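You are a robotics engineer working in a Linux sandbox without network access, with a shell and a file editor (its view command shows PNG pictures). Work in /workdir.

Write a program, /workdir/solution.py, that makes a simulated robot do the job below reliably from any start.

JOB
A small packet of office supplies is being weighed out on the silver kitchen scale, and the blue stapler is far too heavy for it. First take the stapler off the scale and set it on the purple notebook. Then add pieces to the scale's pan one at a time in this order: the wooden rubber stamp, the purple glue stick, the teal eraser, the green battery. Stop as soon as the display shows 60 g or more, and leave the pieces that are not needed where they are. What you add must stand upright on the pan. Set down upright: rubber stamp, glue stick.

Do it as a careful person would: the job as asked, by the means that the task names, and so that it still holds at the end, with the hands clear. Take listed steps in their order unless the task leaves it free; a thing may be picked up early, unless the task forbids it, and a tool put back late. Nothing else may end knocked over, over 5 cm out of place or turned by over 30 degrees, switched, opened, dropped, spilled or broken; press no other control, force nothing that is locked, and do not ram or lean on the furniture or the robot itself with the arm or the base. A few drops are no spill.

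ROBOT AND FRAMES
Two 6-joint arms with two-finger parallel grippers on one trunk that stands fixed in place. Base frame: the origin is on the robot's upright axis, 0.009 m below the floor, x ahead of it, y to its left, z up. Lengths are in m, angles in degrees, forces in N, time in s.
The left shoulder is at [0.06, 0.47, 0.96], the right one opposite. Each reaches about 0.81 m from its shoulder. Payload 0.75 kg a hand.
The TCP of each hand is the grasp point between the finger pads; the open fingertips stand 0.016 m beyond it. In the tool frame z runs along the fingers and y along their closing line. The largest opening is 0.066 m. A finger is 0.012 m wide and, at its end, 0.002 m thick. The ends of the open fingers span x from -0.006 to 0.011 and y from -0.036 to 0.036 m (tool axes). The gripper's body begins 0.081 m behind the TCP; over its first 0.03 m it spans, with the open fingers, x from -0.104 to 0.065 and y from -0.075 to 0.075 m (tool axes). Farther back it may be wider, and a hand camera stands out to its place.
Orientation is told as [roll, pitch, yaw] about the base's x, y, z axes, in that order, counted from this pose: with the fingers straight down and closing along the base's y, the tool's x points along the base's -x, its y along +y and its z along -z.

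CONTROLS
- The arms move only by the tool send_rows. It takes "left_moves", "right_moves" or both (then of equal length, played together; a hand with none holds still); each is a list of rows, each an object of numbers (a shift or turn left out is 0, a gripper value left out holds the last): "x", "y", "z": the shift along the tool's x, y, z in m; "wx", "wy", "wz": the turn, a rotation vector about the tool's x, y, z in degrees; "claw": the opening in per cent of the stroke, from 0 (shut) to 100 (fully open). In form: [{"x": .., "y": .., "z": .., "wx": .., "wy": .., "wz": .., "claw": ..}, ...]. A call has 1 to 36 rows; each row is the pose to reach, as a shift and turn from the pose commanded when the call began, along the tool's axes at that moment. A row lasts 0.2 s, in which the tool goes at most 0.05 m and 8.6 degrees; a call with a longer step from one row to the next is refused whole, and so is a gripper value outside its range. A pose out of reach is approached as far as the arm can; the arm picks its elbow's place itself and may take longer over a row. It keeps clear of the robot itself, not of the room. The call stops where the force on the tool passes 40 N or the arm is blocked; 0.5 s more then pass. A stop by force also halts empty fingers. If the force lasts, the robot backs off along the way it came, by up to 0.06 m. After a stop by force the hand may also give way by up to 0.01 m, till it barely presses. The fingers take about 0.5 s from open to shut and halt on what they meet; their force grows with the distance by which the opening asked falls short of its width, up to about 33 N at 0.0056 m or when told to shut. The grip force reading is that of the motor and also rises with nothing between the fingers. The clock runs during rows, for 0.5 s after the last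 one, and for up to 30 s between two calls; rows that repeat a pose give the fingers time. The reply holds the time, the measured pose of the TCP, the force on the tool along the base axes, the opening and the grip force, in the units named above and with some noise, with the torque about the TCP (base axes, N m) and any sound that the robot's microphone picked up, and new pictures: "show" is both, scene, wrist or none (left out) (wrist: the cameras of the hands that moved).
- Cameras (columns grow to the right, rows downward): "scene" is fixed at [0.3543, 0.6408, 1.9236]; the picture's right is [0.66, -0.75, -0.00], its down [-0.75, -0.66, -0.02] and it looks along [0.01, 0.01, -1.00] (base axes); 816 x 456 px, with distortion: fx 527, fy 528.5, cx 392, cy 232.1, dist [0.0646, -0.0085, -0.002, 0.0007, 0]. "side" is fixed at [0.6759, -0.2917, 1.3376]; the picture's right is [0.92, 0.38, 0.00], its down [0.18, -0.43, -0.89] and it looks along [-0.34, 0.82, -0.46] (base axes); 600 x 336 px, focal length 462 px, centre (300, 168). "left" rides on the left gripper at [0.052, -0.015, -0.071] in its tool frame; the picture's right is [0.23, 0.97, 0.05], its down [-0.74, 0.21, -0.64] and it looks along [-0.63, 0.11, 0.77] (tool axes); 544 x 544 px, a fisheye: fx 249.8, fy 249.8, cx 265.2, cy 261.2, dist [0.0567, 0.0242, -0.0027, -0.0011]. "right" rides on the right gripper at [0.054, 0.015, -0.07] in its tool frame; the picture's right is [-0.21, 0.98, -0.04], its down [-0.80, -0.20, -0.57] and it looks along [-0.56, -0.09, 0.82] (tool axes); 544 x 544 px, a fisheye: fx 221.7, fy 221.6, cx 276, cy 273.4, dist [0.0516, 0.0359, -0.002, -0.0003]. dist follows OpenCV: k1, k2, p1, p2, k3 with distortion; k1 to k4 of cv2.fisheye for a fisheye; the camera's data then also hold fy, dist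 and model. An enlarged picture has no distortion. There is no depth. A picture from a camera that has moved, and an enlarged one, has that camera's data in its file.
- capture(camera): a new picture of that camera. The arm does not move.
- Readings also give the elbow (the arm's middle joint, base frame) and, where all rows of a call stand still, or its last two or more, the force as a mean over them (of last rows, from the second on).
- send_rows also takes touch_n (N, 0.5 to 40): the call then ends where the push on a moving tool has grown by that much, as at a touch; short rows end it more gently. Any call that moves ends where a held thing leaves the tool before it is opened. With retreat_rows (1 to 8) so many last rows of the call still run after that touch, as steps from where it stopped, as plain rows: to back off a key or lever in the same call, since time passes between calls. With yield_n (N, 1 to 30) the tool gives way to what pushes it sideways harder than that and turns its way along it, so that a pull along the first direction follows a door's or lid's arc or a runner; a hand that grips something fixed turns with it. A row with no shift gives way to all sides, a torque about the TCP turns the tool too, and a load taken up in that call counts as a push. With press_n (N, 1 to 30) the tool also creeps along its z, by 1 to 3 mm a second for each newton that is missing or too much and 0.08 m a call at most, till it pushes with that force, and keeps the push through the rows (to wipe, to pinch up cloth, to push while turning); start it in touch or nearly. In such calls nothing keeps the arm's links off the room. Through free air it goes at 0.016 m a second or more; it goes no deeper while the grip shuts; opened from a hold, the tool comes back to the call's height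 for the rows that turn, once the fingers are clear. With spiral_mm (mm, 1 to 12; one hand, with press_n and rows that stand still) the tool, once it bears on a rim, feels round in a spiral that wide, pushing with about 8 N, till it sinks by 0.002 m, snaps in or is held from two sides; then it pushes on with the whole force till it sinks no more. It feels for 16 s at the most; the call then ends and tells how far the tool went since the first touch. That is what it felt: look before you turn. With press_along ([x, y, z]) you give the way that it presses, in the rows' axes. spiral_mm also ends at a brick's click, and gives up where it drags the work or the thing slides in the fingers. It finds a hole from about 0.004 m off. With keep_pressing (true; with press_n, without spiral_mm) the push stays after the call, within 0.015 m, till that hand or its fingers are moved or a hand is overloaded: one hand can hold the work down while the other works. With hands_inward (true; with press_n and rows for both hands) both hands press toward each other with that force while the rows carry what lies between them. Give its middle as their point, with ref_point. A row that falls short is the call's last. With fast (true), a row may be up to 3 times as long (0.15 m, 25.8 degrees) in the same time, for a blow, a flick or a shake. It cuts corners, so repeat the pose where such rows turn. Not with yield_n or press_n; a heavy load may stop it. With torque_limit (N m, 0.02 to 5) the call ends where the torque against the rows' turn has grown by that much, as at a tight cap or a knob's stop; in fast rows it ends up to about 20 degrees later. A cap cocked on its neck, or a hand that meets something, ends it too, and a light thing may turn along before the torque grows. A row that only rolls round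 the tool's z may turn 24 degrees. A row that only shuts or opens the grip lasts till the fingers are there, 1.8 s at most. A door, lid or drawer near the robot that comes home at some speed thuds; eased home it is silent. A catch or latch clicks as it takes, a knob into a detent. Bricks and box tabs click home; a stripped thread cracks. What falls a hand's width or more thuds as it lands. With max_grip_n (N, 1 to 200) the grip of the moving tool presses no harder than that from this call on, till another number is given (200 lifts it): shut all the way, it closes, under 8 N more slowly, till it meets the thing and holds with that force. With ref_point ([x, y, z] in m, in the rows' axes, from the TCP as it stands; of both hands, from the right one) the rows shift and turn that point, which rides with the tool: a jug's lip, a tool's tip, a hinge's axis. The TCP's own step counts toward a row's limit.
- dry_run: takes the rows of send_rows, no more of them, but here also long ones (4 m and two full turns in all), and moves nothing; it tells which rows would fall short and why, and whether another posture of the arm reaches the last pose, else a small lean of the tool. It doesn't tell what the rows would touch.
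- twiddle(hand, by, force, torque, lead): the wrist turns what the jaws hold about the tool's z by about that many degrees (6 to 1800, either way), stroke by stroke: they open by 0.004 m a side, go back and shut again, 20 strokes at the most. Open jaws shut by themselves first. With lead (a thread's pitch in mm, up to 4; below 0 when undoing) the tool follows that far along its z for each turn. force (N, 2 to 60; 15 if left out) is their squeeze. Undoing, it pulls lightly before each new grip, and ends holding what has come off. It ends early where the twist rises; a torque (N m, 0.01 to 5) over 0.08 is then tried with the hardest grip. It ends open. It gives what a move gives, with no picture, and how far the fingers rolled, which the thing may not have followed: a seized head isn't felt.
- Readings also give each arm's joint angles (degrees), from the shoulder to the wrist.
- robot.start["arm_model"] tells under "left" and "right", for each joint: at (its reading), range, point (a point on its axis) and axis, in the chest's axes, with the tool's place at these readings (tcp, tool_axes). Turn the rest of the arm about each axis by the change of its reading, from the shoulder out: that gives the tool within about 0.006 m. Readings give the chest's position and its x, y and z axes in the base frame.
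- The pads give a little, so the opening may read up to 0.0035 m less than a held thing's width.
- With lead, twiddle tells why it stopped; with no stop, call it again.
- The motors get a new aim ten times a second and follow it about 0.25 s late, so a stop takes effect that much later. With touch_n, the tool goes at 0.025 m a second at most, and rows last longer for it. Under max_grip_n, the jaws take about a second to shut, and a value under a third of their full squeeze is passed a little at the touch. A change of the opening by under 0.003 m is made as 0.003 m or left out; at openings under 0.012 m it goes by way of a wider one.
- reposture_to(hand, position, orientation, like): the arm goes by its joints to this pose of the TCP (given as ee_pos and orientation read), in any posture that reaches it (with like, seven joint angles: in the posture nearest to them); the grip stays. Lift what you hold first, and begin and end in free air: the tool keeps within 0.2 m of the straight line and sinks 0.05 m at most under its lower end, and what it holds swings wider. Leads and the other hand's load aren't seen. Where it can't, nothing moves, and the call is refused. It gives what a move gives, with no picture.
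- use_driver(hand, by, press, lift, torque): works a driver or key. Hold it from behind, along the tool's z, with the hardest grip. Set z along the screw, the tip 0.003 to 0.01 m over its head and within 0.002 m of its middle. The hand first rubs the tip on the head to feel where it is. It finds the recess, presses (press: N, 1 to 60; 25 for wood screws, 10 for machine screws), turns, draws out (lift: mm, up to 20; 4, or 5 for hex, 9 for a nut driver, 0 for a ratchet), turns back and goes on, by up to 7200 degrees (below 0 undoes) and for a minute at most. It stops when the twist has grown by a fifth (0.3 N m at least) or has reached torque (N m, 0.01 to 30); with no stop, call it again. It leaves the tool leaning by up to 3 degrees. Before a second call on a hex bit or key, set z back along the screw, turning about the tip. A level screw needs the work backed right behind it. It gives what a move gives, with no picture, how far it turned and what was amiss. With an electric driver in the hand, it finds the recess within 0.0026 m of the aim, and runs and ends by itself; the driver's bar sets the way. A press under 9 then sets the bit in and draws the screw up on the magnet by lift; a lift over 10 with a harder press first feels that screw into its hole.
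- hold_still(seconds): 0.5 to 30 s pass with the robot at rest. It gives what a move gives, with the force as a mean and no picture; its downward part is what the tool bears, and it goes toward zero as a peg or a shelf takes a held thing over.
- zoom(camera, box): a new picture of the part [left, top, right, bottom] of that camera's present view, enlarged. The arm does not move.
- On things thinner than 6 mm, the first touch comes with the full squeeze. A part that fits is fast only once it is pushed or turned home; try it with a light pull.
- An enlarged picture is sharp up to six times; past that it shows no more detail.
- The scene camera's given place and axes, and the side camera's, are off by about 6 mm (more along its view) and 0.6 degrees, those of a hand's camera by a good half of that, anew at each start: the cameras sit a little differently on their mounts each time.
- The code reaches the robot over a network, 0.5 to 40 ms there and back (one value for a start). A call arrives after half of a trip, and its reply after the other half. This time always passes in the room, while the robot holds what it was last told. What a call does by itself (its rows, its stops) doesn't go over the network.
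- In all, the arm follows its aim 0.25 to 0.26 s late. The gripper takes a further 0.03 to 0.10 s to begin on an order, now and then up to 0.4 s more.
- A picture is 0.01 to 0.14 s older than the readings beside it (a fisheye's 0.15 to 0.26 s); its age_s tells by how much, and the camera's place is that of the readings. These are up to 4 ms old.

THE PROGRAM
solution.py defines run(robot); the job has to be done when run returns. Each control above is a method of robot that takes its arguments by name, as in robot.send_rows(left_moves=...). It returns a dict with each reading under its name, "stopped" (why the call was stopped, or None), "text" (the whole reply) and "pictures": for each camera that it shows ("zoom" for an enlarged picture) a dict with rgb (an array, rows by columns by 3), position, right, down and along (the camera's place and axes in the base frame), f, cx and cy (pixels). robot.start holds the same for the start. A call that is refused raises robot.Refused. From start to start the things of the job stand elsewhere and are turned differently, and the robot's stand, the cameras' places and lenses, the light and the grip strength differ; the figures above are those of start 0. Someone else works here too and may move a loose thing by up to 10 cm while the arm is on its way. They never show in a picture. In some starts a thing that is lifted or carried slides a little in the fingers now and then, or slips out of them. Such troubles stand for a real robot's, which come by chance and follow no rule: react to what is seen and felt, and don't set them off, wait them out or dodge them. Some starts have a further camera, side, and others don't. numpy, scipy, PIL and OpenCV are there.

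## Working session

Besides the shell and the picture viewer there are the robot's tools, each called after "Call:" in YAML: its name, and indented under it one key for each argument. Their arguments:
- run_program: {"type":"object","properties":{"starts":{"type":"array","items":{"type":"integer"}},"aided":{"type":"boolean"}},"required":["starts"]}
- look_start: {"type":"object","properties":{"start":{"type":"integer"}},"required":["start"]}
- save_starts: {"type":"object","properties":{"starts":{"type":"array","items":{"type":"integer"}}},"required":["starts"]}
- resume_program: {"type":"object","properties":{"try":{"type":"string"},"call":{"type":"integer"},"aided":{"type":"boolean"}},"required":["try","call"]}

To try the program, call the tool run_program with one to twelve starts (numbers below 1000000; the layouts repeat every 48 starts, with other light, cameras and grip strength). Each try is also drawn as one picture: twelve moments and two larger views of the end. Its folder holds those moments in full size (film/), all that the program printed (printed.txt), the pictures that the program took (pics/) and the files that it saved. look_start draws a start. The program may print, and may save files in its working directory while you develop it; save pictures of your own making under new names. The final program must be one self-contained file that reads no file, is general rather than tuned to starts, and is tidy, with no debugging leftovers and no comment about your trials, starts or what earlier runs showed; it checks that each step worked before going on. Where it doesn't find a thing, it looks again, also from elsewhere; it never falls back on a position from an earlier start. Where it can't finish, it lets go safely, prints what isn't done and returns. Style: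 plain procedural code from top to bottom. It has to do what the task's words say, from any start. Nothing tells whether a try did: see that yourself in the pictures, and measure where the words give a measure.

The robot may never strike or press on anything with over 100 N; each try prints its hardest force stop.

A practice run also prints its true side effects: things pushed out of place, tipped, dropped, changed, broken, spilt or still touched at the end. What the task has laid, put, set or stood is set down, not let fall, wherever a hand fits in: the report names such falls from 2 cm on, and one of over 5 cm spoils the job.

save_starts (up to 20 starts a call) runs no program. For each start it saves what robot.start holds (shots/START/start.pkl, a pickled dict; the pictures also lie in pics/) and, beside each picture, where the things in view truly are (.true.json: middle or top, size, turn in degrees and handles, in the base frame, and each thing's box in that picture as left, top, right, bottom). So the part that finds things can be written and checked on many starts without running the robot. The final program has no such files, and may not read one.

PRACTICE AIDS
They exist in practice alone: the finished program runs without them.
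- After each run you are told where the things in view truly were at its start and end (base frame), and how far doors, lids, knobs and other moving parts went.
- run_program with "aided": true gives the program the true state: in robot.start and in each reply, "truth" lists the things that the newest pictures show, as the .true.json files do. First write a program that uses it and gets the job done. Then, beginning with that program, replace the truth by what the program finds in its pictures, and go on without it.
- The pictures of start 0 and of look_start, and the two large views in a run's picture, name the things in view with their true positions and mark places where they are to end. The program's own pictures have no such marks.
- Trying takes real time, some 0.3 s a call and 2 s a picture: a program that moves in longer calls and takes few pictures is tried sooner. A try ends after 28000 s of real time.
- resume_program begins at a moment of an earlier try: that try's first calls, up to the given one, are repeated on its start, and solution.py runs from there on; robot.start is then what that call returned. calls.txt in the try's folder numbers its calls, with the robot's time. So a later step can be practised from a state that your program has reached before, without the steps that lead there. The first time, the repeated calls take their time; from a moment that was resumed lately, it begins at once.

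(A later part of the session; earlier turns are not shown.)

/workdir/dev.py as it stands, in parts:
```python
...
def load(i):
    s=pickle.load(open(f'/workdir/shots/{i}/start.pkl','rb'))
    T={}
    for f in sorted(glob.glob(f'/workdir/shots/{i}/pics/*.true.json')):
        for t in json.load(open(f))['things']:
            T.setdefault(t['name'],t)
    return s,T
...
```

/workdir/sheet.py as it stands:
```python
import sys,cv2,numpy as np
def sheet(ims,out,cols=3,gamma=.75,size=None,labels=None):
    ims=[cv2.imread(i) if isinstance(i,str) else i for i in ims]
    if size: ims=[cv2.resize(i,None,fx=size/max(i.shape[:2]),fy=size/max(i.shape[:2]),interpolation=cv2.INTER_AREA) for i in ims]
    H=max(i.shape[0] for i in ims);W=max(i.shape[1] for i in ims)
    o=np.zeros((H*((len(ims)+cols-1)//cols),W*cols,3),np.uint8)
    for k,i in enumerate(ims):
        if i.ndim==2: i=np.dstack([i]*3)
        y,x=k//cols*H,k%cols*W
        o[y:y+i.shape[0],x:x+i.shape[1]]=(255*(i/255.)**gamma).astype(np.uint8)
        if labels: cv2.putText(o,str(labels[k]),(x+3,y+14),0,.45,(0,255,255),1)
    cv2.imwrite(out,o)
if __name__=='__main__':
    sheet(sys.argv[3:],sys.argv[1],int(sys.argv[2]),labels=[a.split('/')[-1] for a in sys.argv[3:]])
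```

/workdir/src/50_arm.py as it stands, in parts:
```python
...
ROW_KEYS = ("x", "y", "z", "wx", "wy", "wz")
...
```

Call:
run_program:
  starts: [0,1,2,3,4,5,6,7,8,9,12,16]
  aided: true

```text
start 0: the program ran to its end; ended at 142 s after 111 calls; force stops 0; side effects: none; picture: runs/007_start0/film.png
truly, at the start (base frame, m): stapler middle [0.546, 0.789, 0.793], turned -48.0 degrees; notebook middle [0.321, 0.919, 0.765], turned 43.0 degrees; rubber stamp middle [0.27, 0.659, 0.798], turned 178.0 degrees; kitchen scale pan top [0.546, 0.789, 0.777], turned -48.0 degrees; glue stick middle [0.541, 0.597, 0.807], turned 84.0 degrees; eraser middle [0.441, 0.603, 0.765], turned -53.0 degrees; kitchen scale tare button middle [0.506, 0.679, 0.778], slid to -0.0 (shut 0.0, open 0.002); punch lever middle [0.716, 0.55, 0.824], turned to -0.0 degrees (shut 0.0, open 30.0); stapler arm middle [0.541, 0.785, 0.816], turned to -0.0 degrees (shut 0.0, open 6.0); kitchen scale middle [0.533, 0.777, 0.768], turned -48.0 degrees; hole punch middle [0.712, 0.542, 0.782], turned -26.0 degrees
truly, at the end (base frame, m): stapler middle [0.323, 0.918, 0.788], turned 11.0 degrees; notebook middle [0.321, 0.919, 0.765], turned 43.0 degrees; rubber stamp middle [0.542, 0.811, 0.816], turned 57.0 degrees; kitchen scale pan top [0.546, 0.789, 0.777], turned -48.0 degrees; glue stick middle [0.545, 0.721, 0.825], turned 100.0 degrees
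truly, parts that move: kitchen scale tare button slides from 0 (shut) to 2 (open) mm: -0 at the start, -0 to -0 on the way, -0 at the end; punch lever turns from 0 (shut) to 30 (open) degrees: -0 at the start, -0 to -0 on the way, -0 at the end; stapler arm turns from 0 (shut) to 6 (open) degrees: -0 at the start, -0 to -0 on the way, -0 at the end; punch pins slides from 0 (shut) to 8 (open) mm: -0 at the start, -0 to -0 on the way, -0 at the end; clear key slides from 0 (shut) to 2 (open) mm: -0 at the start, -0 to -0 on the way, -0 at the end; zero key slides from 0 (shut) to 2 (open) mm: -0 at the start, -0 to -0 on the way, -0 at the end; one key slides from 0 (shut) to 2 (open) mm: -0 at the start, -0 to -0 on the way, -0 at the end; four key slides from 0 (shut) to 2 (open) mm: -0 at the start, -0 to -0 on the way, -0 at the end
stapler left notebook 0.0318 0.0312 [ 8.3  5.1  0.4 -2.5 -3.8 -3.8]
stamp left scale 0.03 0.03 [ 12.3   9.9   9.9 -11.6]
glue stick left scale 0.0234 0.0234 [  7.3   3.5   0.4  -1.9  -1.8 -10.2]

start 1: the program ran to its end; ended at 223 s after 184 calls; force stops 0; side effects: glue stick tipped; battery was pushed out of place; stapler was let fall 3 cm into its place; picture: runs/007_start1/film.png
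truly, at the start (base frame, m): stapler middle [0.549, -0.007, 0.778], turned -86.0 degrees; notebook middle [0.417, 0.208, 0.751], turned -174.0 degrees; rubber stamp middle [0.232, 0.098, 0.783], turned -15.0 degrees; kitchen scale pan top [0.549, -0.007, 0.762], turned -86.0 degrees; glue stick middle [0.374, -0.197, 0.793], turned 172.0 degrees; punch lever middle [0.526, -0.276, 0.81], turned to -0.0 degrees (shut 0.0, open 30.0); kitchen scale tare button middle [0.449, -0.069, 0.763], slid to -0.0 (shut 0.0, open 0.002); eraser middle [0.336, -0.082, 0.75], turned -53.0 degrees; hole punch middle [0.517, -0.279, 0.768], turned -74.0 degrees; stapler arm middle [0.542, -0.008, 0.801], turned to -0.0 degrees (shut 0.0, open 6.0); battery middle [0.592, -0.169, 0.751], turned -62.0 degrees; kitchen scale middle [0.531, -0.009, 0.753], turned -86.0 degrees; clear key middle [0.672, -0.246, 0.76], slid to -0.0 (shut 0.0, open 0.002); one key middle [0.689, -0.227, 0.76], slid to -0.0 (shut 0.0, open 0.002); zero key middle [0.692, -0.264, 0.76], slid to -0.0 (shut 0.0, open 0.002); four key middle [0.706, -0.208, 0.76], slid to -0.0 (shut 0.0, open 0.002)
truly, at the end (base frame, m): stapler middle [0.57, 0.026, 0.778], turned -76.0 degrees; notebook middle [0.417, 0.208, 0.751], turned -174.0 degrees; rubber stamp middle [0.538, -0.017, 0.801], turned -166.0 degrees; kitchen scale pan top [0.549, -0.007, 0.762], turned -86.0 degrees; glue stick middle [0.655, -0.176, 0.757], turned 139.0 degrees; document middle [0.566, 0.493, 0.746], its own corners [[0.431, 0.615, 0.744], [0.406, 0.406, 0.747], [0.7, 0.371, 0.745], [0.725, 0.579, 0.747]], 100% lying open; stapler arm middle [0.563, 0.024, 0.801], turned to -0.0 degrees (shut 0.0, open 6.0); document middle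 [0.596, 0.528, 0.746], its own corners [[0.462, 0.651, 0.746], [0.436, 0.443, 0.745], [0.73, 0.405, 0.745], [0.757, 0.613, 0.75]], 100% lying open; eraser middle [0.336, -0.082, 0.75], turned -53.0 degrees; kitchen scale middle [0.531, -0.009, 0.753], turned -86.0 degrees; document middle [0.671, 0.401, 0.746], its own corners [[0.491, 0.427, 0.745], [0.586, 0.24, 0.747], [0.851, 0.375, 0.748], [0.755, 0.562, 0.748]], 100% lying open; kitchen scale tare button middle [0.449, -0.069, 0.763], slid to -0.0 (shut 0.0, open 0.002); document middle [0.695, 0.384, 0.746], its own corners [[0.514, 0.409, 0.747], [0.611, 0.223, 0.746], [0.875, 0.359, 0.749], [0.778, 0.545, 0.747]], 100% lying open
truly, parts that move: punch lever turns from 0 (shut) to 30 (open) degrees: -0 at the start, -0 to -0 on the way, -0 at the end; kitchen scale tare button slides from 0 (shut) to 2 (open) mm: -0 at the start, -0 to -0 on the way, -0 at the end; stapler arm turns from 0 (shut) to 6 (open) degrees: -0 at the start, -0 to -0 on the way, -0 at the end; clear key slides from 0 (shut) to 2 (open) mm: -0 at the start, -0 to -0 on the way, -0 at the end; one key slides from 0 (shut) to 2 (open) mm: -0 at the start, -0 to -0 on the way, -0 at the end; zero key slides from 0 (shut) to 2 (open) mm: -0 at the start, -0 to -0 on the way, -0 at the end; four key slides from 0 (shut) to 2 (open) mm: -0 at the start, -0 to -0 on the way, -0 at the end; punch pins slides from 0 (shut) to 8 (open) mm: -0 at the start, -0 to -0 on the way, -0 at the end
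STOP lifted stapler stopped in row 7 (left hand): the held thing left the tool; the commanded pose is now the measured one
stapler left notebook 0.0318 0.0 [  7.3   4.3  -0.6  -4.4  -8.1 -12.3 -17.  -16.9]
stamp left desk 0.027 0.027 [ 5.3 -3.2 -2.5 -2.2]
stamp right scale 0.0298 0.0296 [7.7 6.4 3.8]
glue stick right scale 0.021 0.021 [18.9 18.7 13.2]

start 2: the program ran to its end; ended at 125 s after 100 calls; force stops 0; side effects: none; picture: runs/007_start2/film.png
truly, at the start (base frame, m): stapler middle [0.52, -0.008, 0.785], turned -90.0 degrees; notebook middle [0.439, 0.233, 0.757], turned -11.0 degrees; rubber stamp middle [0.294, 0.112, 0.79], turned 97.0 degrees; kitchen scale pan top [0.52, -0.008, 0.769], turned -90.0 degrees; glue stick middle [0.392, -0.14, 0.799], turned -132.0 degrees; kitchen scale tare button middle [0.416, -0.063, 0.77], slid to -0.0 (shut 0.0, open 0.002); punch lever middle [0.462, -0.278, 0.817], turned to -0.0 degrees (shut 0.0, open 30.0); punch pins middle [0.431, -0.289, 0.793], slid to -0.0 (shut 0.0, open 0.008); eraser middle [0.302, 0.005, 0.757], turned -63.0 degrees; stapler arm middle [0.513, -0.008, 0.808], turned to -0.0 degrees (shut 0.0, open 6.0); battery middle [0.512, -0.136, 0.758], turned -89.0 degrees; hole punch middle [0.454, -0.281, 0.774], turned -72.0 degrees; kitchen scale middle [0.502, -0.008, 0.76], turned -90.0 degrees; clear key middle [0.649, -0.2, 0.766], slid to -0.0 (shut 0.0, open 0.002); zero key middle [0.647, -0.226, 0.766], slid to -0.0 (shut 0.0, open 0.002); equals key middle [0.644, -0.253, 0.766], slid to -0.0 (shut 0.0, open 0.002)
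truly, at the end (base frame, m): stapler middle [0.443, 0.235, 0.78], turned -28.0 degrees; notebook middle [0.439, 0.233, 0.757], turned -11.0 degrees; rubber stamp middle [0.523, 0.038, 0.808], turned 179.0 degrees; kitchen scale pan top [0.52, -0.008, 0.769], turned -90.0 degrees; glue stick middle [0.492, -0.052, 0.817], turned -135.0 degrees; punch pins middle [0.431, -0.289, 0.793], slid to -0.0 (shut 0.0, open 0.008)
truly, parts that move: kitchen scale tare button slides from 0 (shut) to 2 (open) mm: -0 at the start, -0 to -0 on the way, -0 at the end; punch lever turns from 0 (shut) to 30 (open) degrees: -0 at the start, -0 to -0 on the way, -0 at the end; punch pins slides from 0 (shut) to 8 (open) mm: -0 at the start, -0 to -0 on the way, -0 at the end; stapler arm turns from 0 (shut) to 6 (open) degrees: -0 at the start, -0 to -0 on the way, -0 at the end; clear key slides from 0 (shut) to 2 (open) mm: -0 at the start, -0 to -0 on the way, -0 at the end; zero key slides from 0 (shut) to 2 (open) mm: -0 at the start, -0 to -0 on the way, -0 at the end; equals key slides from 0 (shut) to 2 (open) mm: -0 at the start, -0 to -0 on the way, -0 at the end; one key slides from 0 (shut) to 2 (open) mm: -0 at the start, -0 to -0 on the way, -0 at the end
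stapler left notebook 0.0314 0.0314 [ 7.4  3.2  1.3 -2.3 -5.8 -6.  -8.7]
stamp left scale 0.0288 0.0288 [7.9 6.4 2.5]
glue stick right scale 0.0235 0.0235 [ 7.8  3.3  0.9  0.7 -6. ]

start 3: the program ran to its end; ended at 134 s after 111 calls; force stops 0; side effects: none; picture: runs/007_start3/film.png
truly, at the start (base frame, m): stapler middle [0.543, -0.011, 0.777], turned -89.0 degrees; notebook middle [0.432, 0.211, 0.75], turned -5.0 degrees; rubber stamp middle [0.215, 0.006, 0.782], turned -52.0 degrees; kitchen scale pan top [0.543, -0.011, 0.761], turned -89.0 degrees; glue stick middle [0.367, -0.157, 0.792], turned -110.0 degrees; eraser middle [0.33, -0.062, 0.749], turned -115.0 degrees; kitchen scale tare button middle [0.439, -0.067, 0.762], slid to -0.0 (shut 0.0, open 0.002); stapler arm middle [0.536, -0.011, 0.8], turned to -0.0 degrees (shut 0.0, open 6.0); punch lever middle [0.529, -0.262, 0.809], turned to -0.0 degrees (shut 0.0, open 30.0); punch pins middle [0.502, -0.282, 0.785], slid to -0.0 (shut 0.0, open 0.008); kitchen scale middle [0.525, -0.011, 0.752], turned -89.0 degrees; battery middle [0.565, -0.175, 0.75], turned -131.0 degrees; hole punch middle [0.521, -0.268, 0.767], turned -53.0 degrees; clear key middle [0.643, -0.258, 0.759], slid to -0.0 (shut 0.0, open 0.002); zero key middle [0.643, -0.285, 0.759], slid to -0.0 (shut 0.0, open 0.002)
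truly, at the end (base frame, m): stapler middle [0.436, 0.201, 0.772], turned -50.0 degrees; notebook middle [0.432, 0.211, 0.75], turned -5.0 degrees; rubber stamp middle [0.553, 0.017, 0.8], turned 75.0 degrees; kitchen scale pan top [0.543, -0.011, 0.761], turned -89.0 degrees; glue stick middle [0.502, -0.055, 0.81], turned -107.0 degrees
truly, parts that move: kitchen scale tare button slides from 0 (shut) to 2 (open) mm: -0 at the start, -0 to -0 on the way, -0 at the end; stapler arm turns from 0 (shut) to 6 (open) degrees: -0 at the start, -0 to -0 on the way, -0 at the end; punch lever turns from 0 (shut) to 30 (open) degrees: -0 at the start, -0 to -0 on the way, -0 at the end; punch pins slides from 0 (shut) to 8 (open) mm: -0 at the start, -0 to -0 on the way, -0 at the end; clear key slides from 0 (shut) to 2 (open) mm: -0 at the start, -0 to -0 on the way, -0 at the end; zero key slides from 0 (shut) to 2 (open) mm: -0 at the start, -0 to -0 on the way, -0 at the end; one key slides from 0 (shut) to 2 (open) mm: -0 at the start, -0 to -0 on the way, -0 at the end; equals key slides from 0 (shut) to 2 (open) mm: -0 at the start, -0 to -0 on the way, -0 at the end
stapler left notebook 0.032 0.032 [6.8 3.6 2.9 2.3]
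stamp left scale 0.0255 0.0255 [  7.9   3.2   1.6  -3.4  -6.9  -8.6  -9.1 -10.9]
glue stick right scale 0.0233 0.0231 [ 9.4  3.6  1.6 -1.  -1.1 -1.1]

start 4: the program ran to its end; ended at 119 s after 100 calls; force stops 0; side effects: none; picture: runs/007_start4/film.png
truly, at the start (base frame, m): stapler middle [0.659, 0.376, 0.794], turned -98.0 degrees; notebook middle [0.578, 0.613, 0.766], turned 4.0 degrees; rubber stamp middle [0.399, 0.439, 0.799], turned -131.0 degrees; kitchen scale pan top [0.659, 0.376, 0.778], turned -98.0 degrees; glue stick middle [0.444, 0.178, 0.808], turned 165.0 degrees; eraser middle [0.439, 0.366, 0.765], turned -45.0 degrees; kitchen scale tare button middle [0.548, 0.337, 0.779], slid to -0.0 (shut 0.0, open 0.002); punch lever middle [0.624, 0.095, 0.825], turned to -0.0 degrees (shut 0.0, open 30.0); hole punch middle [0.616, 0.099, 0.783], turned -115.0 degrees; stapler arm middle [0.652, 0.377, 0.816], turned to -0.0 degrees (shut 0.0, open 6.0); battery middle [0.608, 0.219, 0.767], turned -121.0 degrees; kitchen scale middle [0.641, 0.379, 0.769], turned -98.0 degrees
truly, at the end (base frame, m): stapler middle [0.581, 0.611, 0.789], turned -27.0 degrees; notebook middle [0.578, 0.613, 0.766], turned 4.0 degrees; rubber stamp middle [0.679, 0.419, 0.817], turned -8.0 degrees; kitchen scale pan top [0.659, 0.376, 0.778], turned -98.0 degrees; glue stick middle [0.625, 0.351, 0.826], turned -169.0 degrees; copier power button middle [0.379, -0.7, 1.033], slid to -0.0 (shut 0.0, open 0.002); copier start button middle [0.463, -0.707, 1.033], slid to -0.0 (shut 0.0, open 0.002); copier lid middle [0.507, -0.929, 1.076], turned to -0.0 degrees (shut 0.0, open 70.0); smeared printout middle [0.102,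 -0.84, 0.74], its own corners [[0.211, -0.694, 0.74], [0.001, -0.689, 0.74], [-0.006, -0.986, 0.74], [0.204, -0.991, 0.74]], 100% lying open
truly, parts that move: kitchen scale tare button slides from 0 (shut) to 2 (open) mm: -0 at the start, -0 to -0 on the way, -0 at the end; punch lever turns from 0 (shut) to 30 (open) degrees: -0 at the start, -0 to -0 on the way, -0 at the end; stapler arm turns from 0 (shut) to 6 (open) degrees: -0 at the start, -0 to -0 on the way, -0 at the end; copier lid turns from 0 (shut) to 70 (open) degrees: -0 at the start, -0 to -0 on the way, -0 at the end; clear key slides from 0 (shut) to 2 (open) mm: -0 at the start, -0 to -0 on the way, -0 at the end; one key slides from 0 (shut) to 2 (open) mm: -0 at the start, -0 to -0 on the way, -0 at the end; zero key slides from 0 (shut) to 2 (open) mm: -0 at the start, -0 to -0 on the way, -0 at the end; four key slides from 0 (shut) to 2 (open) mm: -0 at the start, -0 to -0 on the way, -0 at the end
stapler left notebook 0.0313 0.0313 [ 7.4  2.2 -0.4 -1.9 -3.1]
stamp left scale 0.0273 0.0273 [ 6.7  3.9 -0.3 -1.2 -4.5]
glue stick left scale 0.0235 0.0235 [ 8.7  3.5 -0.3 -0.4 -5.4]

start 5: the program ran to its end; ended at 126 s after 104 calls; force stops 1, the hardest at 45 N; side effects: none; picture: runs/007_start5/film.png
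truly, at the start (base frame, m): stapler middle [0.536, 0.108, 0.789], turned -86.0 degrees; notebook middle [0.403, 0.321, 0.761], turned 2.0 degrees; rubber stamp middle [0.276, 0.206, 0.794], turned 150.0 degrees; kitchen scale pan top [0.536, 0.108, 0.773], turned -86.0 degrees; glue stick middle [0.334, -0.056, 0.803], turned -157.0 degrees; eraser middle [0.343, 0.028, 0.761], turned -114.0 degrees; kitchen scale tare button middle [0.436, 0.046, 0.774], slid to -0.0 (shut 0.0, open 0.002); battery middle [0.503, -0.058, 0.762], turned -98.0 degrees; stapler arm middle [0.53, 0.108, 0.812], turned to -0.0 degrees (shut 0.0, open 6.0); punch lever middle [0.564, -0.172, 0.821], turned to -0.0 degrees (shut 0.0, open 30.0); kitchen scale middle [0.519, 0.107, 0.764], turned -86.0 degrees; hole punch middle [0.555, -0.17, 0.778], turned -102.0 degrees; clear key middle [0.669, -0.089, 0.77], slid to -0.0 (shut 0.0, open 0.002); document middle [0.547, 0.615, 0.756], its own corners [[0.409, 0.734, 0.755], [0.389, 0.525, 0.757], [0.684, 0.496, 0.755], [0.705, 0.705, 0.757]], 100% lying open; document middle [0.654, 0.525, 0.756], its own corners [[0.473, 0.547, 0.756], [0.573, 0.362, 0.758], [0.834, 0.503, 0.759], [0.735, 0.688, 0.759]], 100% lying open; zero key middle [0.673, -0.116, 0.77], slid to -0.0 (shut 0.0, open 0.002)
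truly, at the end (base frame, m): stapler middle [0.404, 0.318, 0.784], turned -28.0 degrees; notebook middle [0.403, 0.321, 0.761], turned 2.0 degrees; rubber stamp middle [0.546, 0.15, 0.812], turned -177.0 degrees; kitchen scale pan top [0.537, 0.108, 0.773], turned -86.0 degrees; glue stick middle [0.502, 0.07, 0.821], turned -125.0 degrees; stapler arm middle [0.4, 0.312, 0.807], turned to -0.0 degrees (shut 0.0, open 6.0); document middle [0.547, 0.615, 0.756], its own corners [[0.409, 0.734, 0.755], [0.389, 0.525, 0.757], [0.684, 0.496, 0.755], [0.705, 0.705, 0.757]], 100% lying open; document middle [0.577, 0.651, 0.756], its own corners [[0.44, 0.771, 0.756], [0.418, 0.562, 0.755], [0.713, 0.531, 0.756], [0.735, 0.739, 0.761]], 100% lying open
truly, parts that move: kitchen scale tare button slides from 0 (shut) to 2 (open) mm: -0 at the start, -0 to -0 on the way, -0 at the end; stapler arm turns from 0 (shut) to 6 (open) degrees: -0 at the start, -0 to -0 on the way, -0 at the end; punch lever turns from 0 (shut) to 30 (open) degrees: -0 at the start, -0 to -0 on the way, -0 at the end; clear key slides from 0 (shut) to 2 (open) mm: -0 at the start, -0 to -0 on the way, -0 at the end; zero key slides from 0 (shut) to 2 (open) mm: -0 at the start, -0 to -0 on the way, -0 at the end; equals key slides from 0 (shut) to 2 (open) mm: -0 at the start, -0 to -0 on the way, -0 at the end; one key slides from 0 (shut) to 2 (open) mm: -0 at the start, -0 to -0 on the way, -0 at the end; four key slides from 0 (shut) to 2 (open) mm: -0 at the start, -0 to -0 on the way, -0 at the end
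stapler left notebook 0.0315 0.0315 [7.2 4.2 4.1 4. ]
stamp left scale 0.0281 0.0281 [ 7.2  3.   0.2  0.2 -0.1]
STOP carried glue stick stopped in row 5 (left hand): the force on the tool passed its limit at 45 N (the readings are from after the stop); the commanded pose is now the measured one
glue stick left scale 0.0228 0.0214 [34.2 33.9 33.1]

start 6: the program ran to its end; ended at 134 s after 106 calls; force stops 0; side effects: none; picture: runs/007_start6/film.png
truly, at the start (base frame, m): stapler middle [0.571, -0.024, 0.779], turned -101.0 degrees; notebook middle [0.492, 0.213, 0.752], turned -7.0 degrees; rubber stamp middle [0.27, 0.084, 0.784], turned -174.0 degrees; kitchen scale pan top [0.571, -0.024, 0.763], turned -101.0 degrees; glue stick middle [0.369, -0.199, 0.794], turned -148.0 degrees; eraser middle [0.337, -0.103, 0.751], turned -103.0 degrees; kitchen scale tare button middle [0.459, -0.058, 0.764], slid to -0.0 (shut 0.0, open 0.002); punch pins middle [0.472, -0.295, 0.787], slid to -0.0 (shut 0.0, open 0.008); punch lever middle [0.505, -0.295, 0.811], turned to -0.0 degrees (shut 0.0, open 30.0); stapler arm middle [0.565, -0.022, 0.802], turned to -0.0 degrees (shut 0.0, open 6.0); hole punch middle [0.496, -0.295, 0.769], turned -89.0 degrees; battery middle [0.567, -0.165, 0.752], turned -79.0 degrees; kitchen scale middle [0.554, -0.02, 0.754], turned -101.0 degrees
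truly, at the end (base frame, m): stapler middle [0.578, 0.023, 0.782], turned 78.0 degrees; notebook middle [0.492, 0.213, 0.752], turned -7.0 degrees; rubber stamp middle [0.556, -0.048, 0.802], turned 143.0 degrees; kitchen scale pan top [0.57, -0.023, 0.763], turned -101.0 degrees; glue stick middle [0.614, -0.044, 0.812], turned -60.0 degrees
truly, parts that move: kitchen scale tare button slides from 0 (shut) to 2 (open) mm: -0 at the start, -0 to -0 on the way, -0 at the end; punch pins slides from 0 (shut) to 8 (open) mm: -0 at the start, -0 to -0 on the way, -0 at the end; punch lever turns from 0 (shut) to 30 (open) degrees: -0 at the start, -0 to -0 on the way, -0 at the end; stapler arm turns from 0 (shut) to 6 (open) degrees: -0 at the start, -0 to 3.1 on the way, -0 at the end; clear key slides from 0 (shut) to 2 (open) mm: -0 at the start, -0 to -0 on the way, -0 at the end; one key slides from 0 (shut) to 2 (open) mm: -0 at the start, -0 to -0 on the way, -0 at the end; zero key slides from 0 (shut) to 2 (open) mm: -0 at the start, -0 to -0 on the way, -0 at the end; two key slides from 0 (shut) to 2 (open) mm: -0 at the start, -0 to -0 on the way, -0 at the end
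stapler left notebook 0.0 0.0 [  9.2   4.5  -0.4  -4.1  -7.8 -11.2 -16.7 -17. ]
stamp right scale 0.0298 0.0298 [8.8 4.4 3.8 0.9]
glue stick right scale 0.0233 0.0231 [10.   9.9  0.4]

start 7: the program ran to its end; ended at 117 s after 101 calls; force stops 0; side effects: none; picture: runs/007_start7/film.png
truly, at the start (base frame, m): stapler middle [0.601, 0.411, 0.792], turned -106.0 degrees; notebook middle [0.521, 0.662, 0.765], turned -4.0 degrees; rubber stamp middle [0.349, 0.469, 0.797], turned -56.0 degrees; kitchen scale pan top [0.601, 0.411, 0.776], turned -106.0 degrees; glue stick middle [0.448, 0.258, 0.807], turned -180.0 degrees; eraser middle [0.416, 0.356, 0.764], turned -102.0 degrees; kitchen scale tare button middle [0.486, 0.387, 0.777], slid to -0.0 (shut 0.0, open 0.002); punch lever middle [0.527, 0.153, 0.824], turned to -0.0 degrees (shut 0.0, open 30.0); hole punch middle [0.518, 0.156, 0.782], turned -105.0 degrees; stapler arm middle [0.594, 0.413, 0.815], turned to -0.0 degrees (shut 0.0, open 6.0); kitchen scale middle [0.584, 0.416, 0.767], turned -106.0 degrees; battery middle [0.551, 0.253, 0.765], turned -82.0 degrees
truly, at the end (base frame, m): stapler middle [0.523, 0.662, 0.787], turned -33.0 degrees; notebook middle [0.521, 0.662, 0.765], turned -4.0 degrees; rubber stamp middle [0.626, 0.434, 0.815], turned -30.0 degrees; kitchen scale pan top [0.601, 0.411, 0.776], turned -106.0 degrees; glue stick middle [0.566, 0.39, 0.825], turned -165.0 degrees; copier power button middle [0.307, -0.658, 1.031], slid to -0.0 (shut 0.0, open 0.002); copier start button middle [0.392, -0.666, 1.031], slid to -0.0 (shut 0.0, open 0.002); copier lid middle [0.433, -0.889, 1.074], turned to -0.0 degrees (shut 0.0, open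 70.0); copier paper drawer middle [0.44, -0.806, 0.77], slid to 0.0 (shut 0.0, open 0.29); smeared printout middle [0.03, -0.796, 0.738], its own corners [[0.139, -0.651, 0.739], [-0.07, -0.644, 0.739], [-0.08, -0.941, 0.738], [0.13, -0.948, 0.739]], 100% lying open
truly, parts that move: kitchen scale tare button slides from 0 (shut) to 2 (open) mm: -0 at the start, -0 to -0 on the way, -0 at the end; punch lever turns from 0 (shut) to 30 (open) degrees: -0 at the start, -0 to -0 on the way, -0 at the end; stapler arm turns from 0 (shut) to 6 (open) degrees: -0 at the start, -0 to -0 on the way, -0 at the end; copier lid turns from 0 (shut) to 70 (open) degrees: -0 at the start, -0 to -0 on the way, -0 at the end; copier paper drawer slides from 0 (shut) to 290 (open) mm: 0 at the start, 0 to 0 on the way, 0 at the end; punch pins slides from 0 (shut) to 8 (open) mm: -0 at the start, -0 to -0 on the way, -0 at the end; clear key slides from 0 (shut) to 2 (open) mm: -0 at the start, -0 to -0 on the way, -0 at the end; one key slides from 0 (shut) to 2 (open) mm: -0 at the start, -0 to -0 on the way, -0 at the end
stapler left notebook 0.0329 0.0329 [ 8.8  4.4  0.4  0.  -2.1]
stamp left scale 0.0285 0.0285 [ 6.5  1.9  0.1 -0.1 -4.9]
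glue stick left scale 0.0237 0.0233 [ 8.7  4.4 -0.4 -1.6 -4.5]

start 8: the program ran to its end; ended at 126 s after 105 calls; force stops 0; side effects: none; picture: runs/007_start8/film.png
truly, at the start (base frame, m): stapler middle [0.519, -0.024, 0.79], turned -99.0 degrees; notebook middle [0.418, 0.216, 0.763], turned -1.0 degrees; rubber stamp middle [0.28, 0.045, 0.795], turned -174.0 degrees; kitchen scale pan top [0.519, -0.024, 0.774], turned -99.0 degrees; glue stick middle [0.309, -0.206, 0.805], turned -87.0 degrees; kitchen scale tare button middle [0.407, -0.062, 0.775], slid to -0.0 (shut 0.0, open 0.002); eraser middle [0.309, -0.107, 0.762], turned -101.0 degrees; stapler arm middle [0.512, -0.023, 0.813], turned to -0.0 degrees (shut 0.0, open 6.0); punch lever middle [0.45, -0.299, 0.822], turned to -0.0 degrees (shut 0.0, open 30.0); kitchen scale middle [0.501, -0.021, 0.765], turned -99.0 degrees; battery middle [0.517, -0.17, 0.763], turned -134.0 degrees; hole punch middle [0.443, -0.294, 0.78], turned -126.0 degrees; clear key middle [0.567, -0.306, 0.772], slid to -0.0 (shut 0.0, open 0.002); one key middle [0.589, -0.292, 0.772], slid to -0.0 (shut 0.0, open 0.002); four key middle [0.611, -0.278, 0.772], slid to -0.0 (shut 0.0, open 0.002); zero key middle [0.582, -0.328, 0.772], slid to -0.0 (shut 0.0, open 0.002)
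truly, at the end (base frame, m): stapler middle [0.418, 0.215, 0.785], turned -31.0 degrees; notebook middle [0.418, 0.216, 0.763], turned -1.0 degrees; rubber stamp middle [0.538, -0.04, 0.813], turned 155.0 degrees; kitchen scale pan top [0.519, -0.024, 0.774], turned -99.0 degrees; glue stick middle [0.467, -0.064, 0.823], turned -105.0 degrees; punch lever middle [0.45, -0.299, 0.822], turned to -0.0 degrees (shut 0.0, open 30.0)
truly, parts that move: kitchen scale tare button slides from 0 (shut) to 2 (open) mm: -0 at the start, -0 to -0 on the way, -0 at the end; stapler arm turns from 0 (shut) to 6 (open) degrees: -0 at the start, -0 to 0.4 on the way, -0 at the end; punch lever turns from 0 (shut) to 30 (open) degrees: -0 at the start, -0 to -0 on the way, -0 at the end; clear key slides from 0 (shut) to 2 (open) mm: -0 at the start, -0 to -0 on the way, -0 at the end; one key slides from 0 (shut) to 2 (open) mm: -0 at the start, -0 to -0 on the way, -0 at the end; four key slides from 0 (shut) to 2 (open) mm: -0 at the start, -0 to -0 on the way, -0 at the end; zero key slides from 0 (shut) to 2 (open) mm: -0 at the start, -0 to -0 on the way, -0 at the end; seven key slides from 0 (shut) to 2 (open) mm: -0 at the start, -0 to -0 on the way, -0 at the end
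stapler left notebook 0.0318 0.0314 [10.3  9.8 -2.4]
stamp right scale 0.0272 0.0272 [7.6 7.2 6.9]
glue stick right scale 0.0231 0.022 [ 15.5  15.6 -14.5]

start 9: the program ran to its end; ended at 656 s after 344 calls; force stops 0; side effects: none; picture: runs/007_start9/film.png
truly, at the start (base frame, m): stapler middle [0.607, -0.05, 0.776], turned -92.0 degrees; notebook middle [0.512, 0.172, 0.748], turned 3.0 degrees; rubber stamp middle [0.297, -0.019, 0.781], turned -174.0 degrees; kitchen scale pan top [0.607, -0.05, 0.76], turned -92.0 degrees; glue stick middle [0.512, -0.24, 0.79], turned -148.0 degrees; eraser middle [0.437, -0.161, 0.748], turned -132.0 degrees; kitchen scale tare button middle [0.501, -0.101, 0.761], slid to -0.0 (shut 0.0, open 0.002); punch lever middle [0.554, -0.361, 0.807], turned to -0.0 degrees (shut 0.0, open 30.0); stapler arm middle [0.6, -0.049, 0.799], turned to -0.0 degrees (shut 0.0, open 6.0); hole punch middle [0.545, -0.359, 0.765], turned -103.0 degrees; kitchen scale middle [0.589, -0.049, 0.751], turned -92.0 degrees; battery middle [0.652, -0.28, 0.749], turned -62.0 degrees; plus key middle [0.754, -0.309, 0.757], slid to -0.0 (shut 0.0, open 0.002); equals key middle [0.771, -0.288, 0.757], slid to -0.0 (shut 0.0, open 0.002)
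truly, at the end (base frame, m): stapler middle [0.518, 0.172, 0.771], turned 35.0 degrees; notebook middle [0.513, 0.171, 0.748], turned 3.0 degrees; rubber stamp middle [0.297, -0.019, 0.781], turned -174.0 degrees; kitchen scale pan top [0.607, -0.05, 0.76], turned -92.0 degrees; glue stick middle [0.512, -0.24, 0.79], turned -148.0 degrees
truly, parts that move: kitchen scale tare button slides from 0 (shut) to 2 (open) mm: -0 at the start, -0 to -0 on the way, -0 at the end; punch lever turns from 0 (shut) to 30 (open) degrees: -0 at the start, -0 to -0 on the way, -0 at the end; stapler arm turns from 0 (shut) to 6 (open) degrees: -0 at the start, -0 to -0 on the way, -0 at the end; plus key slides from 0 (shut) to 2 (open) mm: -0 at the start, -0 to -0 on the way, -0 at the end; equals key slides from 0 (shut) to 2 (open) mm: -0 at the start, -0 to -0 on the way, -0 at the end; clear key slides from 0 (shut) to 2 (open) mm: -0 at the start, -0 to -0 on the way, -0 at the end; zero key slides from 0 (shut) to 2 (open) mm: -0 at the start, -0 to -0 on the way, -0 at the end; punch pins slides from 0 (shut) to 8 (open) mm: -0 at the start, -0 to -0 on the way, -0 at the end
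stapler right desk 0.0317 0.0315 [11.5  6.4  0.1 -2.1 -2.7 -3. ]
stapler left notebook 0.0317 0.0315 [ 6.4  4.6  2.5  1.6 -3. ]
stamp right scale 0.0 0.0 [778.  804.8 805.5]
glue stick right scale 0.0 0.0 [448.6 434.3 412.4 601.5 601.5]

start 12: the program ran to its end; ended at 299 s after 154 calls; force stops 0; side effects: none; picture: runs/007_start12/film.png
truly, at the start (base frame, m): stapler middle [0.52, -0.03, 0.788], turned -80.0 degrees; notebook middle [0.424, 0.18, 0.76], turned 1.0 degrees; rubber stamp middle [0.341, -0.005, 0.793], turned -70.0 degrees; kitchen scale pan top [0.52, -0.03, 0.772], turned -80.0 degrees; glue stick middle [0.357, -0.285, 0.802], turned -136.0 degrees; eraser middle [0.294, -0.149, 0.76], turned -112.0 degrees; stapler arm middle [0.513, -0.031, 0.81], turned to -0.0 degrees (shut 0.0, open 6.0); kitchen scale tare button middle [0.427, -0.102, 0.773], slid to -0.0 (shut 0.0, open 0.002); kitchen scale middle [0.502, -0.033, 0.763], turned -80.0 degrees; battery middle [0.45, -0.232, 0.761], turned -52.0 degrees; punch lever middle [0.481, -0.345, 0.819], turned to -0.0 degrees (shut 0.0, open 30.0); hole punch middle [0.474, -0.339, 0.777], turned -126.0 degrees
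truly, at the end (base frame, m): stapler middle [0.594, 0.011, 0.788], turned -37.0 degrees; notebook middle [0.424, 0.18, 0.76], turned 1.0 degrees; rubber stamp middle [0.527, -0.07, 0.812], turned 9.0 degrees; kitchen scale pan top [0.52, -0.03, 0.772], turned -80.0 degrees; glue stick middle [0.487, -0.002, 0.82], turned -38.0 degrees; marker middle [0.812, 0.082, 0.761], turned 6.0 degrees; marker cap middle [0.816, 0.034, 0.761], turned 6.0 degrees; marker cap middle [0.845, 0.028, 0.761], turned 2.0 degrees; black clip jaw middle [0.782, -0.04, 0.767], turned to -0.0 degrees (shut 0.0, open 30.0); letter clip middle [0.781, -0.047, 0.762], turned 176.0 degrees; stapler arm middle [0.59, 0.005, 0.81], turned to -0.0 degrees (shut 0.0, open 6.0); document middle [0.723, 0.325, 0.756], its own corners [[0.548, 0.373, 0.756], [0.62, 0.176, 0.755], [0.899, 0.277, 0.759], [0.827, 0.475, 0.757]], 100% lying open; document middle [0.702, 0.345, 0.755], its own corners [[0.526, 0.393, 0.755], [0.598, 0.196, 0.756], [0.877, 0.296, 0.758], [0.806, 0.494, 0.758]], 100% lying open; kitchen scale middle [0.502, -0.033, 0.763], turned -80.0 degrees; letter clip middle [0.847, -0.201, 0.762], turned -38.0 degrees; silver clip jaw middle [0.843, -0.207, 0.767], turned to -0.0 degrees (shut 0.0, open 30.0)
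truly, parts that move: stapler arm turns from 0 (shut) to 6 (open) degrees: -0 at the start, -0 to -0 on the way, -0 at the end; kitchen scale tare button slides from 0 (shut) to 2 (open) mm: -0 at the start, -0 to -0 on the way, -0 at the end; punch lever turns from 0 (shut) to 30 (open) degrees: -0 at the start, -0 to -0 on the way, -0 at the end; four key slides from 0 (shut) to 2 (open) mm: -0 at the start, -0 to -0 on the way, -0 at the end; seven key slides from 0 (shut) to 2 (open) mm: -0 at the start, -0 to -0 on the way, -0 at the end; black clip jaw turns from 0 (shut) to 30 (open) degrees: -0 at the start, -0 to -0 on the way, -0 at the end; one key slides from 0 (shut) to 2 (open) mm: -0 at the start, -0 to -0 on the way, -0 at the end; clear key slides from 0 (shut) to 2 (open) mm: -0 at the start, -0 to -0 on the way, -0 at the end
moved stapler
stapler left notebook 0.0 0.0 [  6.2 226.4 226.7]
stamp right scale 0.0288 0.0284 [ 7.2  4.1  4.1 -1.7]
glue stick right scale 0.0234 0.0234 [ 8.4  4.3  0.1  0.1 -3.7]

start 16: the program ran to its end; ended at 164 s after 136 calls; force stops 0; side effects: none; picture: runs/007_start16/film.png
truly, at the start (base frame, m): stapler middle [0.56, 0.153, 0.776], turned -54.0 degrees; notebook middle [0.334, 0.247, 0.749], turned 45.0 degrees; rubber stamp middle [0.344, -0.053, 0.781], turned 61.0 degrees; kitchen scale pan top [0.56, 0.153, 0.76], turned -54.0 degrees; glue stick middle [0.604, -0.188, 0.791], turned -171.0 degrees; stapler arm middle [0.554, 0.149, 0.799], turned to -0.0 degrees (shut 0.0, open 6.0); kitchen scale middle [0.545, 0.142, 0.751], turned -54.0 degrees; marker middle [0.682, 0.443, 0.75], turned 51.0 degrees; document middle [0.447, 0.552, 0.745], its own corners [[0.289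, 0.461, 0.745], [0.48, 0.373, 0.744], [0.604, 0.643, 0.748], [0.414, 0.731, 0.745]], 100% lying open; document middle [0.418, 0.55, 0.744], its own corners [[0.26, 0.46, 0.743], [0.45, 0.371, 0.745], [0.575, 0.641, 0.746], [0.385, 0.729, 0.746]], 100% lying open; marker cap middle [0.719, 0.412, 0.749], turned 51.0 degrees; marker middle [0.709, 0.462, 0.75], turned 47.0 degrees; eraser middle [0.449, -0.022, 0.748], turned -21.0 degrees; document middle [0.42, 0.593, 0.744], its own corners [[0.257, 0.513, 0.744], [0.441, 0.412, 0.743], [0.584, 0.672, 0.746], [0.4, 0.773, 0.745]], 100% lying open; marker cap middle [0.744, 0.428, 0.749], turned 47.0 degrees; marker middle [0.724, 0.49, 0.75], turned 40.0 degrees
truly, at the end (base frame, m): stapler middle [0.338, 0.245, 0.771], turned -9.0 degrees; notebook middle [0.334, 0.247, 0.749], turned 45.0 degrees; rubber stamp middle [0.566, 0.191, 0.799], turned 96.0 degrees; kitchen scale pan top [0.56, 0.153, 0.76], turned -54.0 degrees; glue stick middle [0.498, 0.161, 0.809], turned -114.0 degrees; document middle [0.281, 0.605, 0.744], its own corners [[0.099, 0.62, 0.744], [0.206, 0.439, 0.743], [0.462, 0.591, 0.743], [0.355, 0.771, 0.748]], 100% lying open; document middle [0.278, 0.558, 0.744], its own corners [[0.097, 0.571, 0.743], [0.205, 0.392, 0.745], [0.46, 0.545, 0.743], [0.351, 0.725, 0.745]], 100% lying open; document middle [0.252, 0.677, 0.743], its own corners [[0.07, 0.68, 0.745], [0.189, 0.507, 0.743], [0.433, 0.675, 0.743], [0.315, 0.848, 0.75]], 100% lying open; document middle [0.283, 0.687, 0.744], its own corners [[0.103, 0.712, 0.748], [0.2, 0.526, 0.743], [0.463, 0.662, 0.743], [0.366, 0.848, 0.751]], 100% lying open; document middle [0.42, 0.593, 0.744], its own corners [[0.257, 0.513, 0.744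], [0.441, 0.412, 0.743], [0.584, 0.672, 0.746], [0.4, 0.773, 0.745]], 100% lying open; document middle [0.418, 0.55, 0.744], its own corners [[0.26, 0.46, 0.743], [0.45, 0.371, 0.745], [0.575, 0.641, 0.746], [0.385, 0.729, 0.746]], 100% lying open; document middle [0.226, 0.796, 0.744], its own corners [[0.046, 0.817, 0.746], [0.146, 0.633, 0.743], [0.407, 0.775, 0.744], [0.306, 0.959, 0.747]], 100% lying open; document middle [0.447, 0.552, 0.745], its own corners [[0.289, 0.461, 0.745], [0.48, 0.373, 0.744], [0.604, 0.643, 0.748], [0.414, 0.731, 0.745]], 100% lying open; document middle [0.125, 0.788, 0.743], its own corners [[-0.051, 0.74, 0.746], [0.111, 0.607, 0.743], [0.3, 0.836, 0.743], [0.138, 0.97, 0.743]], 100% lying open; document middle [0.519, 0.71, 0.743], its own corners [[0.322, 0.725, 0.743], [0.426, 0.536, 0.743], [0.715, 0.694, 0.743], [0.611, 0.883, 0.744]], 100% lying open; document middle [0.445, 0.833, 0.743], its own corners [[0.278, 0.761, 0.743], [0.458, 0.652, 0.743], [0.612, 0.905, 0.743], [0.433, 1.015, 0.743]], 100% lying open
truly, parts that move: stapler arm turns from 0 (shut) to 6 (open) degrees: -0 at the start, -0 to -0 on the way, -0 at the end; kitchen scale tare button slides from 0 (shut) to 2 (open) mm: -0 at the start, -0 to -0 on the way, -0 at the end; zero key slides from 0 (shut) to 2 (open) mm: -0 at the start, -0 to -0 on the way, -0 at the end; clear key slides from 0 (shut) to 2 (open) mm: -0 at the start, -0 to -0 on the way, -0 at the end; equals key slides from 0 (shut) to 2 (open) mm: -0 at the start, -0 to -0 on the way, -0 at the end; plus key slides from 0 (shut) to 2 (open) mm: -0 at the start, -0 to -0 on the way, -0 at the end; two key slides from 0 (shut) to 2 (open) mm: -0 at the start, -0 to -0 on the way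, -0 at the end; one key slides from 0 (shut) to 2 (open) mm: -0 at the start, -0 to -0 on the way, -0 at the end
stapler left notebook 0.0316 0.0316 [ 7.   4.5  3.   2.7 -2. ]
stamp left scale 0.0278 0.0278 [ 7.9  5.4  0.8 -1.8 -2.1 -7.7]
glue stick right desk 0.0238 0.0238 [ 8.8  3.8  0.8 -2.2 -2.1 -6.8]
glue stick left scale 0.0236 0.0234 [ 7.5  3.3 -0.3 -0.2 -2.9]
```

```bash
cd /workdir && cat > trace.py <<'E'
from dev import *
import sys
L=pickle.load(open(sys.argv[1]+'/log.pkl','rb')); a,b=int(sys.argv[2]),int(sys.argv[3])
for i,(tag,n,k,r) in enumerate(L):
    if not a<=i<b: continue
    if n=='send_rows':
        h='left' if 'left_moves' in k else 'right'; m=k[h+'_moves']
        print(i,tag[:14],h[0],'t%.0f'%r['clock'],len(m),np.round([m[-1][c]*(1000 if len(c)==1 else 1) for c in ROW_KEYS]).astype(int),np.array(r[h+'_ee_pos']),np.round(r[h+'_joint angles']).astype(int)[[0,1,3,4,5,6]],'F%.0f'%np.linalg.norm(r[h+'_contact_force']),r[h+'_opening'],(r['stopped'] or '')[:60])
E
python - <<'E'
from dev import *
for s in (9,12):
    L=pickle.load(open(f'runs/007_start{s}/log.pkl','rb'))
    print(s,[(i,t) for i,(t,n,k,r) in enumerate(L) if t.startswith('swing') and L[i-1][0]!=t])
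E
python trace.py runs/007_start12 8 30; python trace.py runs/007_start9 66 80
```

```text
9 [(9, 'swing stapler'), (52, 'swing stapler'), (86, 'swing stamp'), (193, 'swing glue stick')]
12 [(9, 'swing stapler'), (14, 'swing stapler'), (87, 'swing stamp'), (121, 'swing glue stick')]
9 swing stapler r t19 33 [127 618 143 -18 -40 -42] [ 0.508 -0.031  0.921] [ 53  39  69 -41  45  66] F6 0.0659 
10 swing stapler r t20 2 [ 3 -2  8  0  0  0] [ 0.509 -0.033  0.909] [ 53  40  69 -41  45  66] F16 0.0659 
12 over stapler r t22 5 [34  0 37  0  0  0] [ 0.511 -0.032  0.862] [ 53  44  71 -46  40  72] F7 0.0659 
14 swing stapler l t29 34 [ 187 -624  147   12  -32   35] [0.502 0.052 0.966] [ 52  40  53 -29  69  62] F31 0.0652 
15 swing stapler l t29 5 [ 68 -58  15   4  -2   4] [0.503 0.052 0.966] [ 52  40  53 -29  69  62] F31 0.0652 
16 swing stapler l t30 5 [ 78 -49  14   4  -1   4] [0.503 0.052 0.966] [ 52  40  53 -29  69  62] F31 0.0652 
17 swing stapler l t31 5 [ 81 -43  10   4  -1   4] [0.503 0.052 0.966] [ 52  40  53 -29  69  62] F32 0.0652 
19 over stapler l t32 12 [120 -18  37   4  -1   4] [0.503 0.052 0.966] [ 52  40  53 -29  69  62] F32 0.0652 
20 over stapler l t32 12 [119   2  24   4  -2   5] [0.503 0.052 0.966] [ 52  40  53 -29  69  62] F32 0.0652 
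21 over stapler l t33 12 [112  21  10   5  -2   5] [0.503 0.052 0.966] [ 52  40  53 -29  69  62] F32 0.0652 
22 over stapler l t36 12 [101  37  -3   5  -2   5] [0.421 0.081 0.92 ] [ 57  24  91 -39  47  77] F9 0.0659 
24 hover stapler l t41 20 [107  86  35  -3  -1   2] [0.344 0.165 0.809] [ 61  22 121 -64  34 108] F16 0.0659 
25 hover stapler l t47 28 [-42  36 -44  -1   0  -6] [0.356 0.194 0.872] [ 57  11 123 -52  37  95] F15 0.0659 
26 hover stapler l t54 31 [94 61 42  1 -1  0] [0.306 0.256 0.79 ] [ 59  16 143 -93  30 144] F11 0.0659 
27 hover stapler l t61 36 [-75 -15 -63   0   2   0] [0.323 0.245 0.878] [ 56   0 136 -53  35  96] F10 0.0659 
28 hover stapler l t62 4 [-19   9 -24   0   0   0] [0.325 0.253 0.91 ] [ 55  -6 134 -46  39  86] F11 0.0659 
67 low stapler l t91 3 [2 0 3 0 0 0] [0.51  0.176 0.803] [ 29  36  92  22  32 -45] F7 0.0315 
68 low stapler l t92 3 [ 2 -1  3  0  0  0] [0.509 0.176 0.801] [ 29  36  92  22  31 -45] F8 0.0315 
69 low stapler l t93 3 [-3  2  2  0  0  0] [0.51  0.176 0.8  ] [ 29  36  92  22  31 -45] F20 0.0315 
71 down stapler l t95 3 [0 0 0 0 0 0] [0.51  0.176 0.795] [ 29  37  92  22  31 -45] F14 0.0659 
73 open stapler l t97 7 [-33   2 -65  -1  -2   0] [0.51  0.177 0.847] [ 29  31  90  19  38 -41] F10 0.0659 
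75 park l t102 24 [ 349   38 -389  -21   21  -85] [0.282 0.601 1.056] [-31 -20 111   1  88  -1] F13 0.0659 
76 park l t103 3 [18 18 -4 -1  1 -5] [0.257 0.608 1.06 ] [-35 -22 112   0  90   0] F13 0.0659 
77 park r t106 29 [  22 -187 -170   79  -22   39] [ 0.038 -0.202  1.202] [132  -4 116 -93 125 108] F13 0.0659 
78 park r t107 6 [ 58 -31 -12  10  16  10] [ 0.052 -0.221  1.158] [131  -4 117 -76 125 126] F11 0.0659 
79 park r t108 20 [ -14 -201 -153   67  -28   32] [ 0.052 -0.221  1.158] [131  -4 117 -76 125 126] F12 0.0659 
```

```bash
cd /workdir && python trace.py runs/007_start9 38 52; python - <<'E'
from dev import *
L=pickle.load(open(f'runs/007_start12/log.pkl','rb'))
for i in (12,14,15,22): print(i,L[i][3]['text'].split('clock')[0][:400],'|',[k for k in L[i][3] if not k.startswith(('left','right'))])
L=pickle.load(open(f'runs/007_start9/log.pkl','rb'))
for i in range(40,48): print(i,L[i][3]['text'].split('clock')[0][:400])
print(L[43][3]['text'][-500:])
E
```

```text
39 open stapler r t51 7 [-55  -4 -49   1   0  -1] [0.398 0.026 0.832] [  44   44   81   66   41 -100] F19 0.0659 
40 open stapler r t52 2 [-5 -7 -7  1 -1 -1] [0.401 0.025 0.838] [  44   43   82   66   41 -101] F14 0.0659 
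42 park r t57 24 [  11  212 -379   39   -5   80] [ 0.218 -0.298  1.077] [ 51 -52 136  -5  54  50] F8 0.0659 
43 park r t59 11 [ 126   22 -111   12  -10   49] [ 0.07  -0.322  1.103] [137 -42 125 -38 109 175] F11 0.0659 
44 park r t62 19 [508 324  42 -26 -27 -28] [-0.021 -0.013  1.197] [120  35  27 -64 119 122] F26 0.0659 
45 park r t64 29 [ 160 -488  -34   52   54   50] [-0.023 -0.208  1.043] [133  -3 109 -37 103 175] F13 0.0659 
46 park r t65 9 [ 75  49 -76  -7  25   4] [-0.027 -0.202  1.04 ] [133  -3 109 -37 101 175] F10 0.0659 
47 park r t70 23 [ -6 126 -35 -39 -29 -56] [ 0.01  -0.123  1.14 ] [132  -3 115 -84  98 115] F11 0.0659 
12  | ['stopped', 'text', 'clock', 'chest position', 'chest axes', 'truth', 'pictures']
14  | ['stopped', 'text', 'clock', 'chest position', 'chest axes', 'truth', 'pictures']
15  | ['stopped', 'text', 'clock', 'chest position', 'chest axes', 'truth', 'pictures']
22  | ['stopped', 'text', 'clock', 'chest position', 'chest axes', 'truth', 'pictures']
40 
41 taken
42 
43 
44 
45 
46 
47 
right_torque: [0.28, 0.1, 0.22]
right_opening: 0.0659
right_grip_force: 0.0
right_joint angles: [137.0, -41.9, 0.0, 125.0, -37.8, 109.3, 174.9]
right_elbow: [0.1739, -0.5769, 1.2229]
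right hand out of reach, approached as far as the arm can: row 9 (row 9: joint 6 at its end (1 is at the shoulder); short by 0.018 m and 5.0 degrees)
right joints allow a turn about the tool's z of: [0.0, -350.0]
chest position: [-0.0001, -0.0002, 0.96]
chest axes: [[1.0, 0.0, 0.0], [0.0, 1.0, 0.0], [0.0, 0.0, 1.0]]
```

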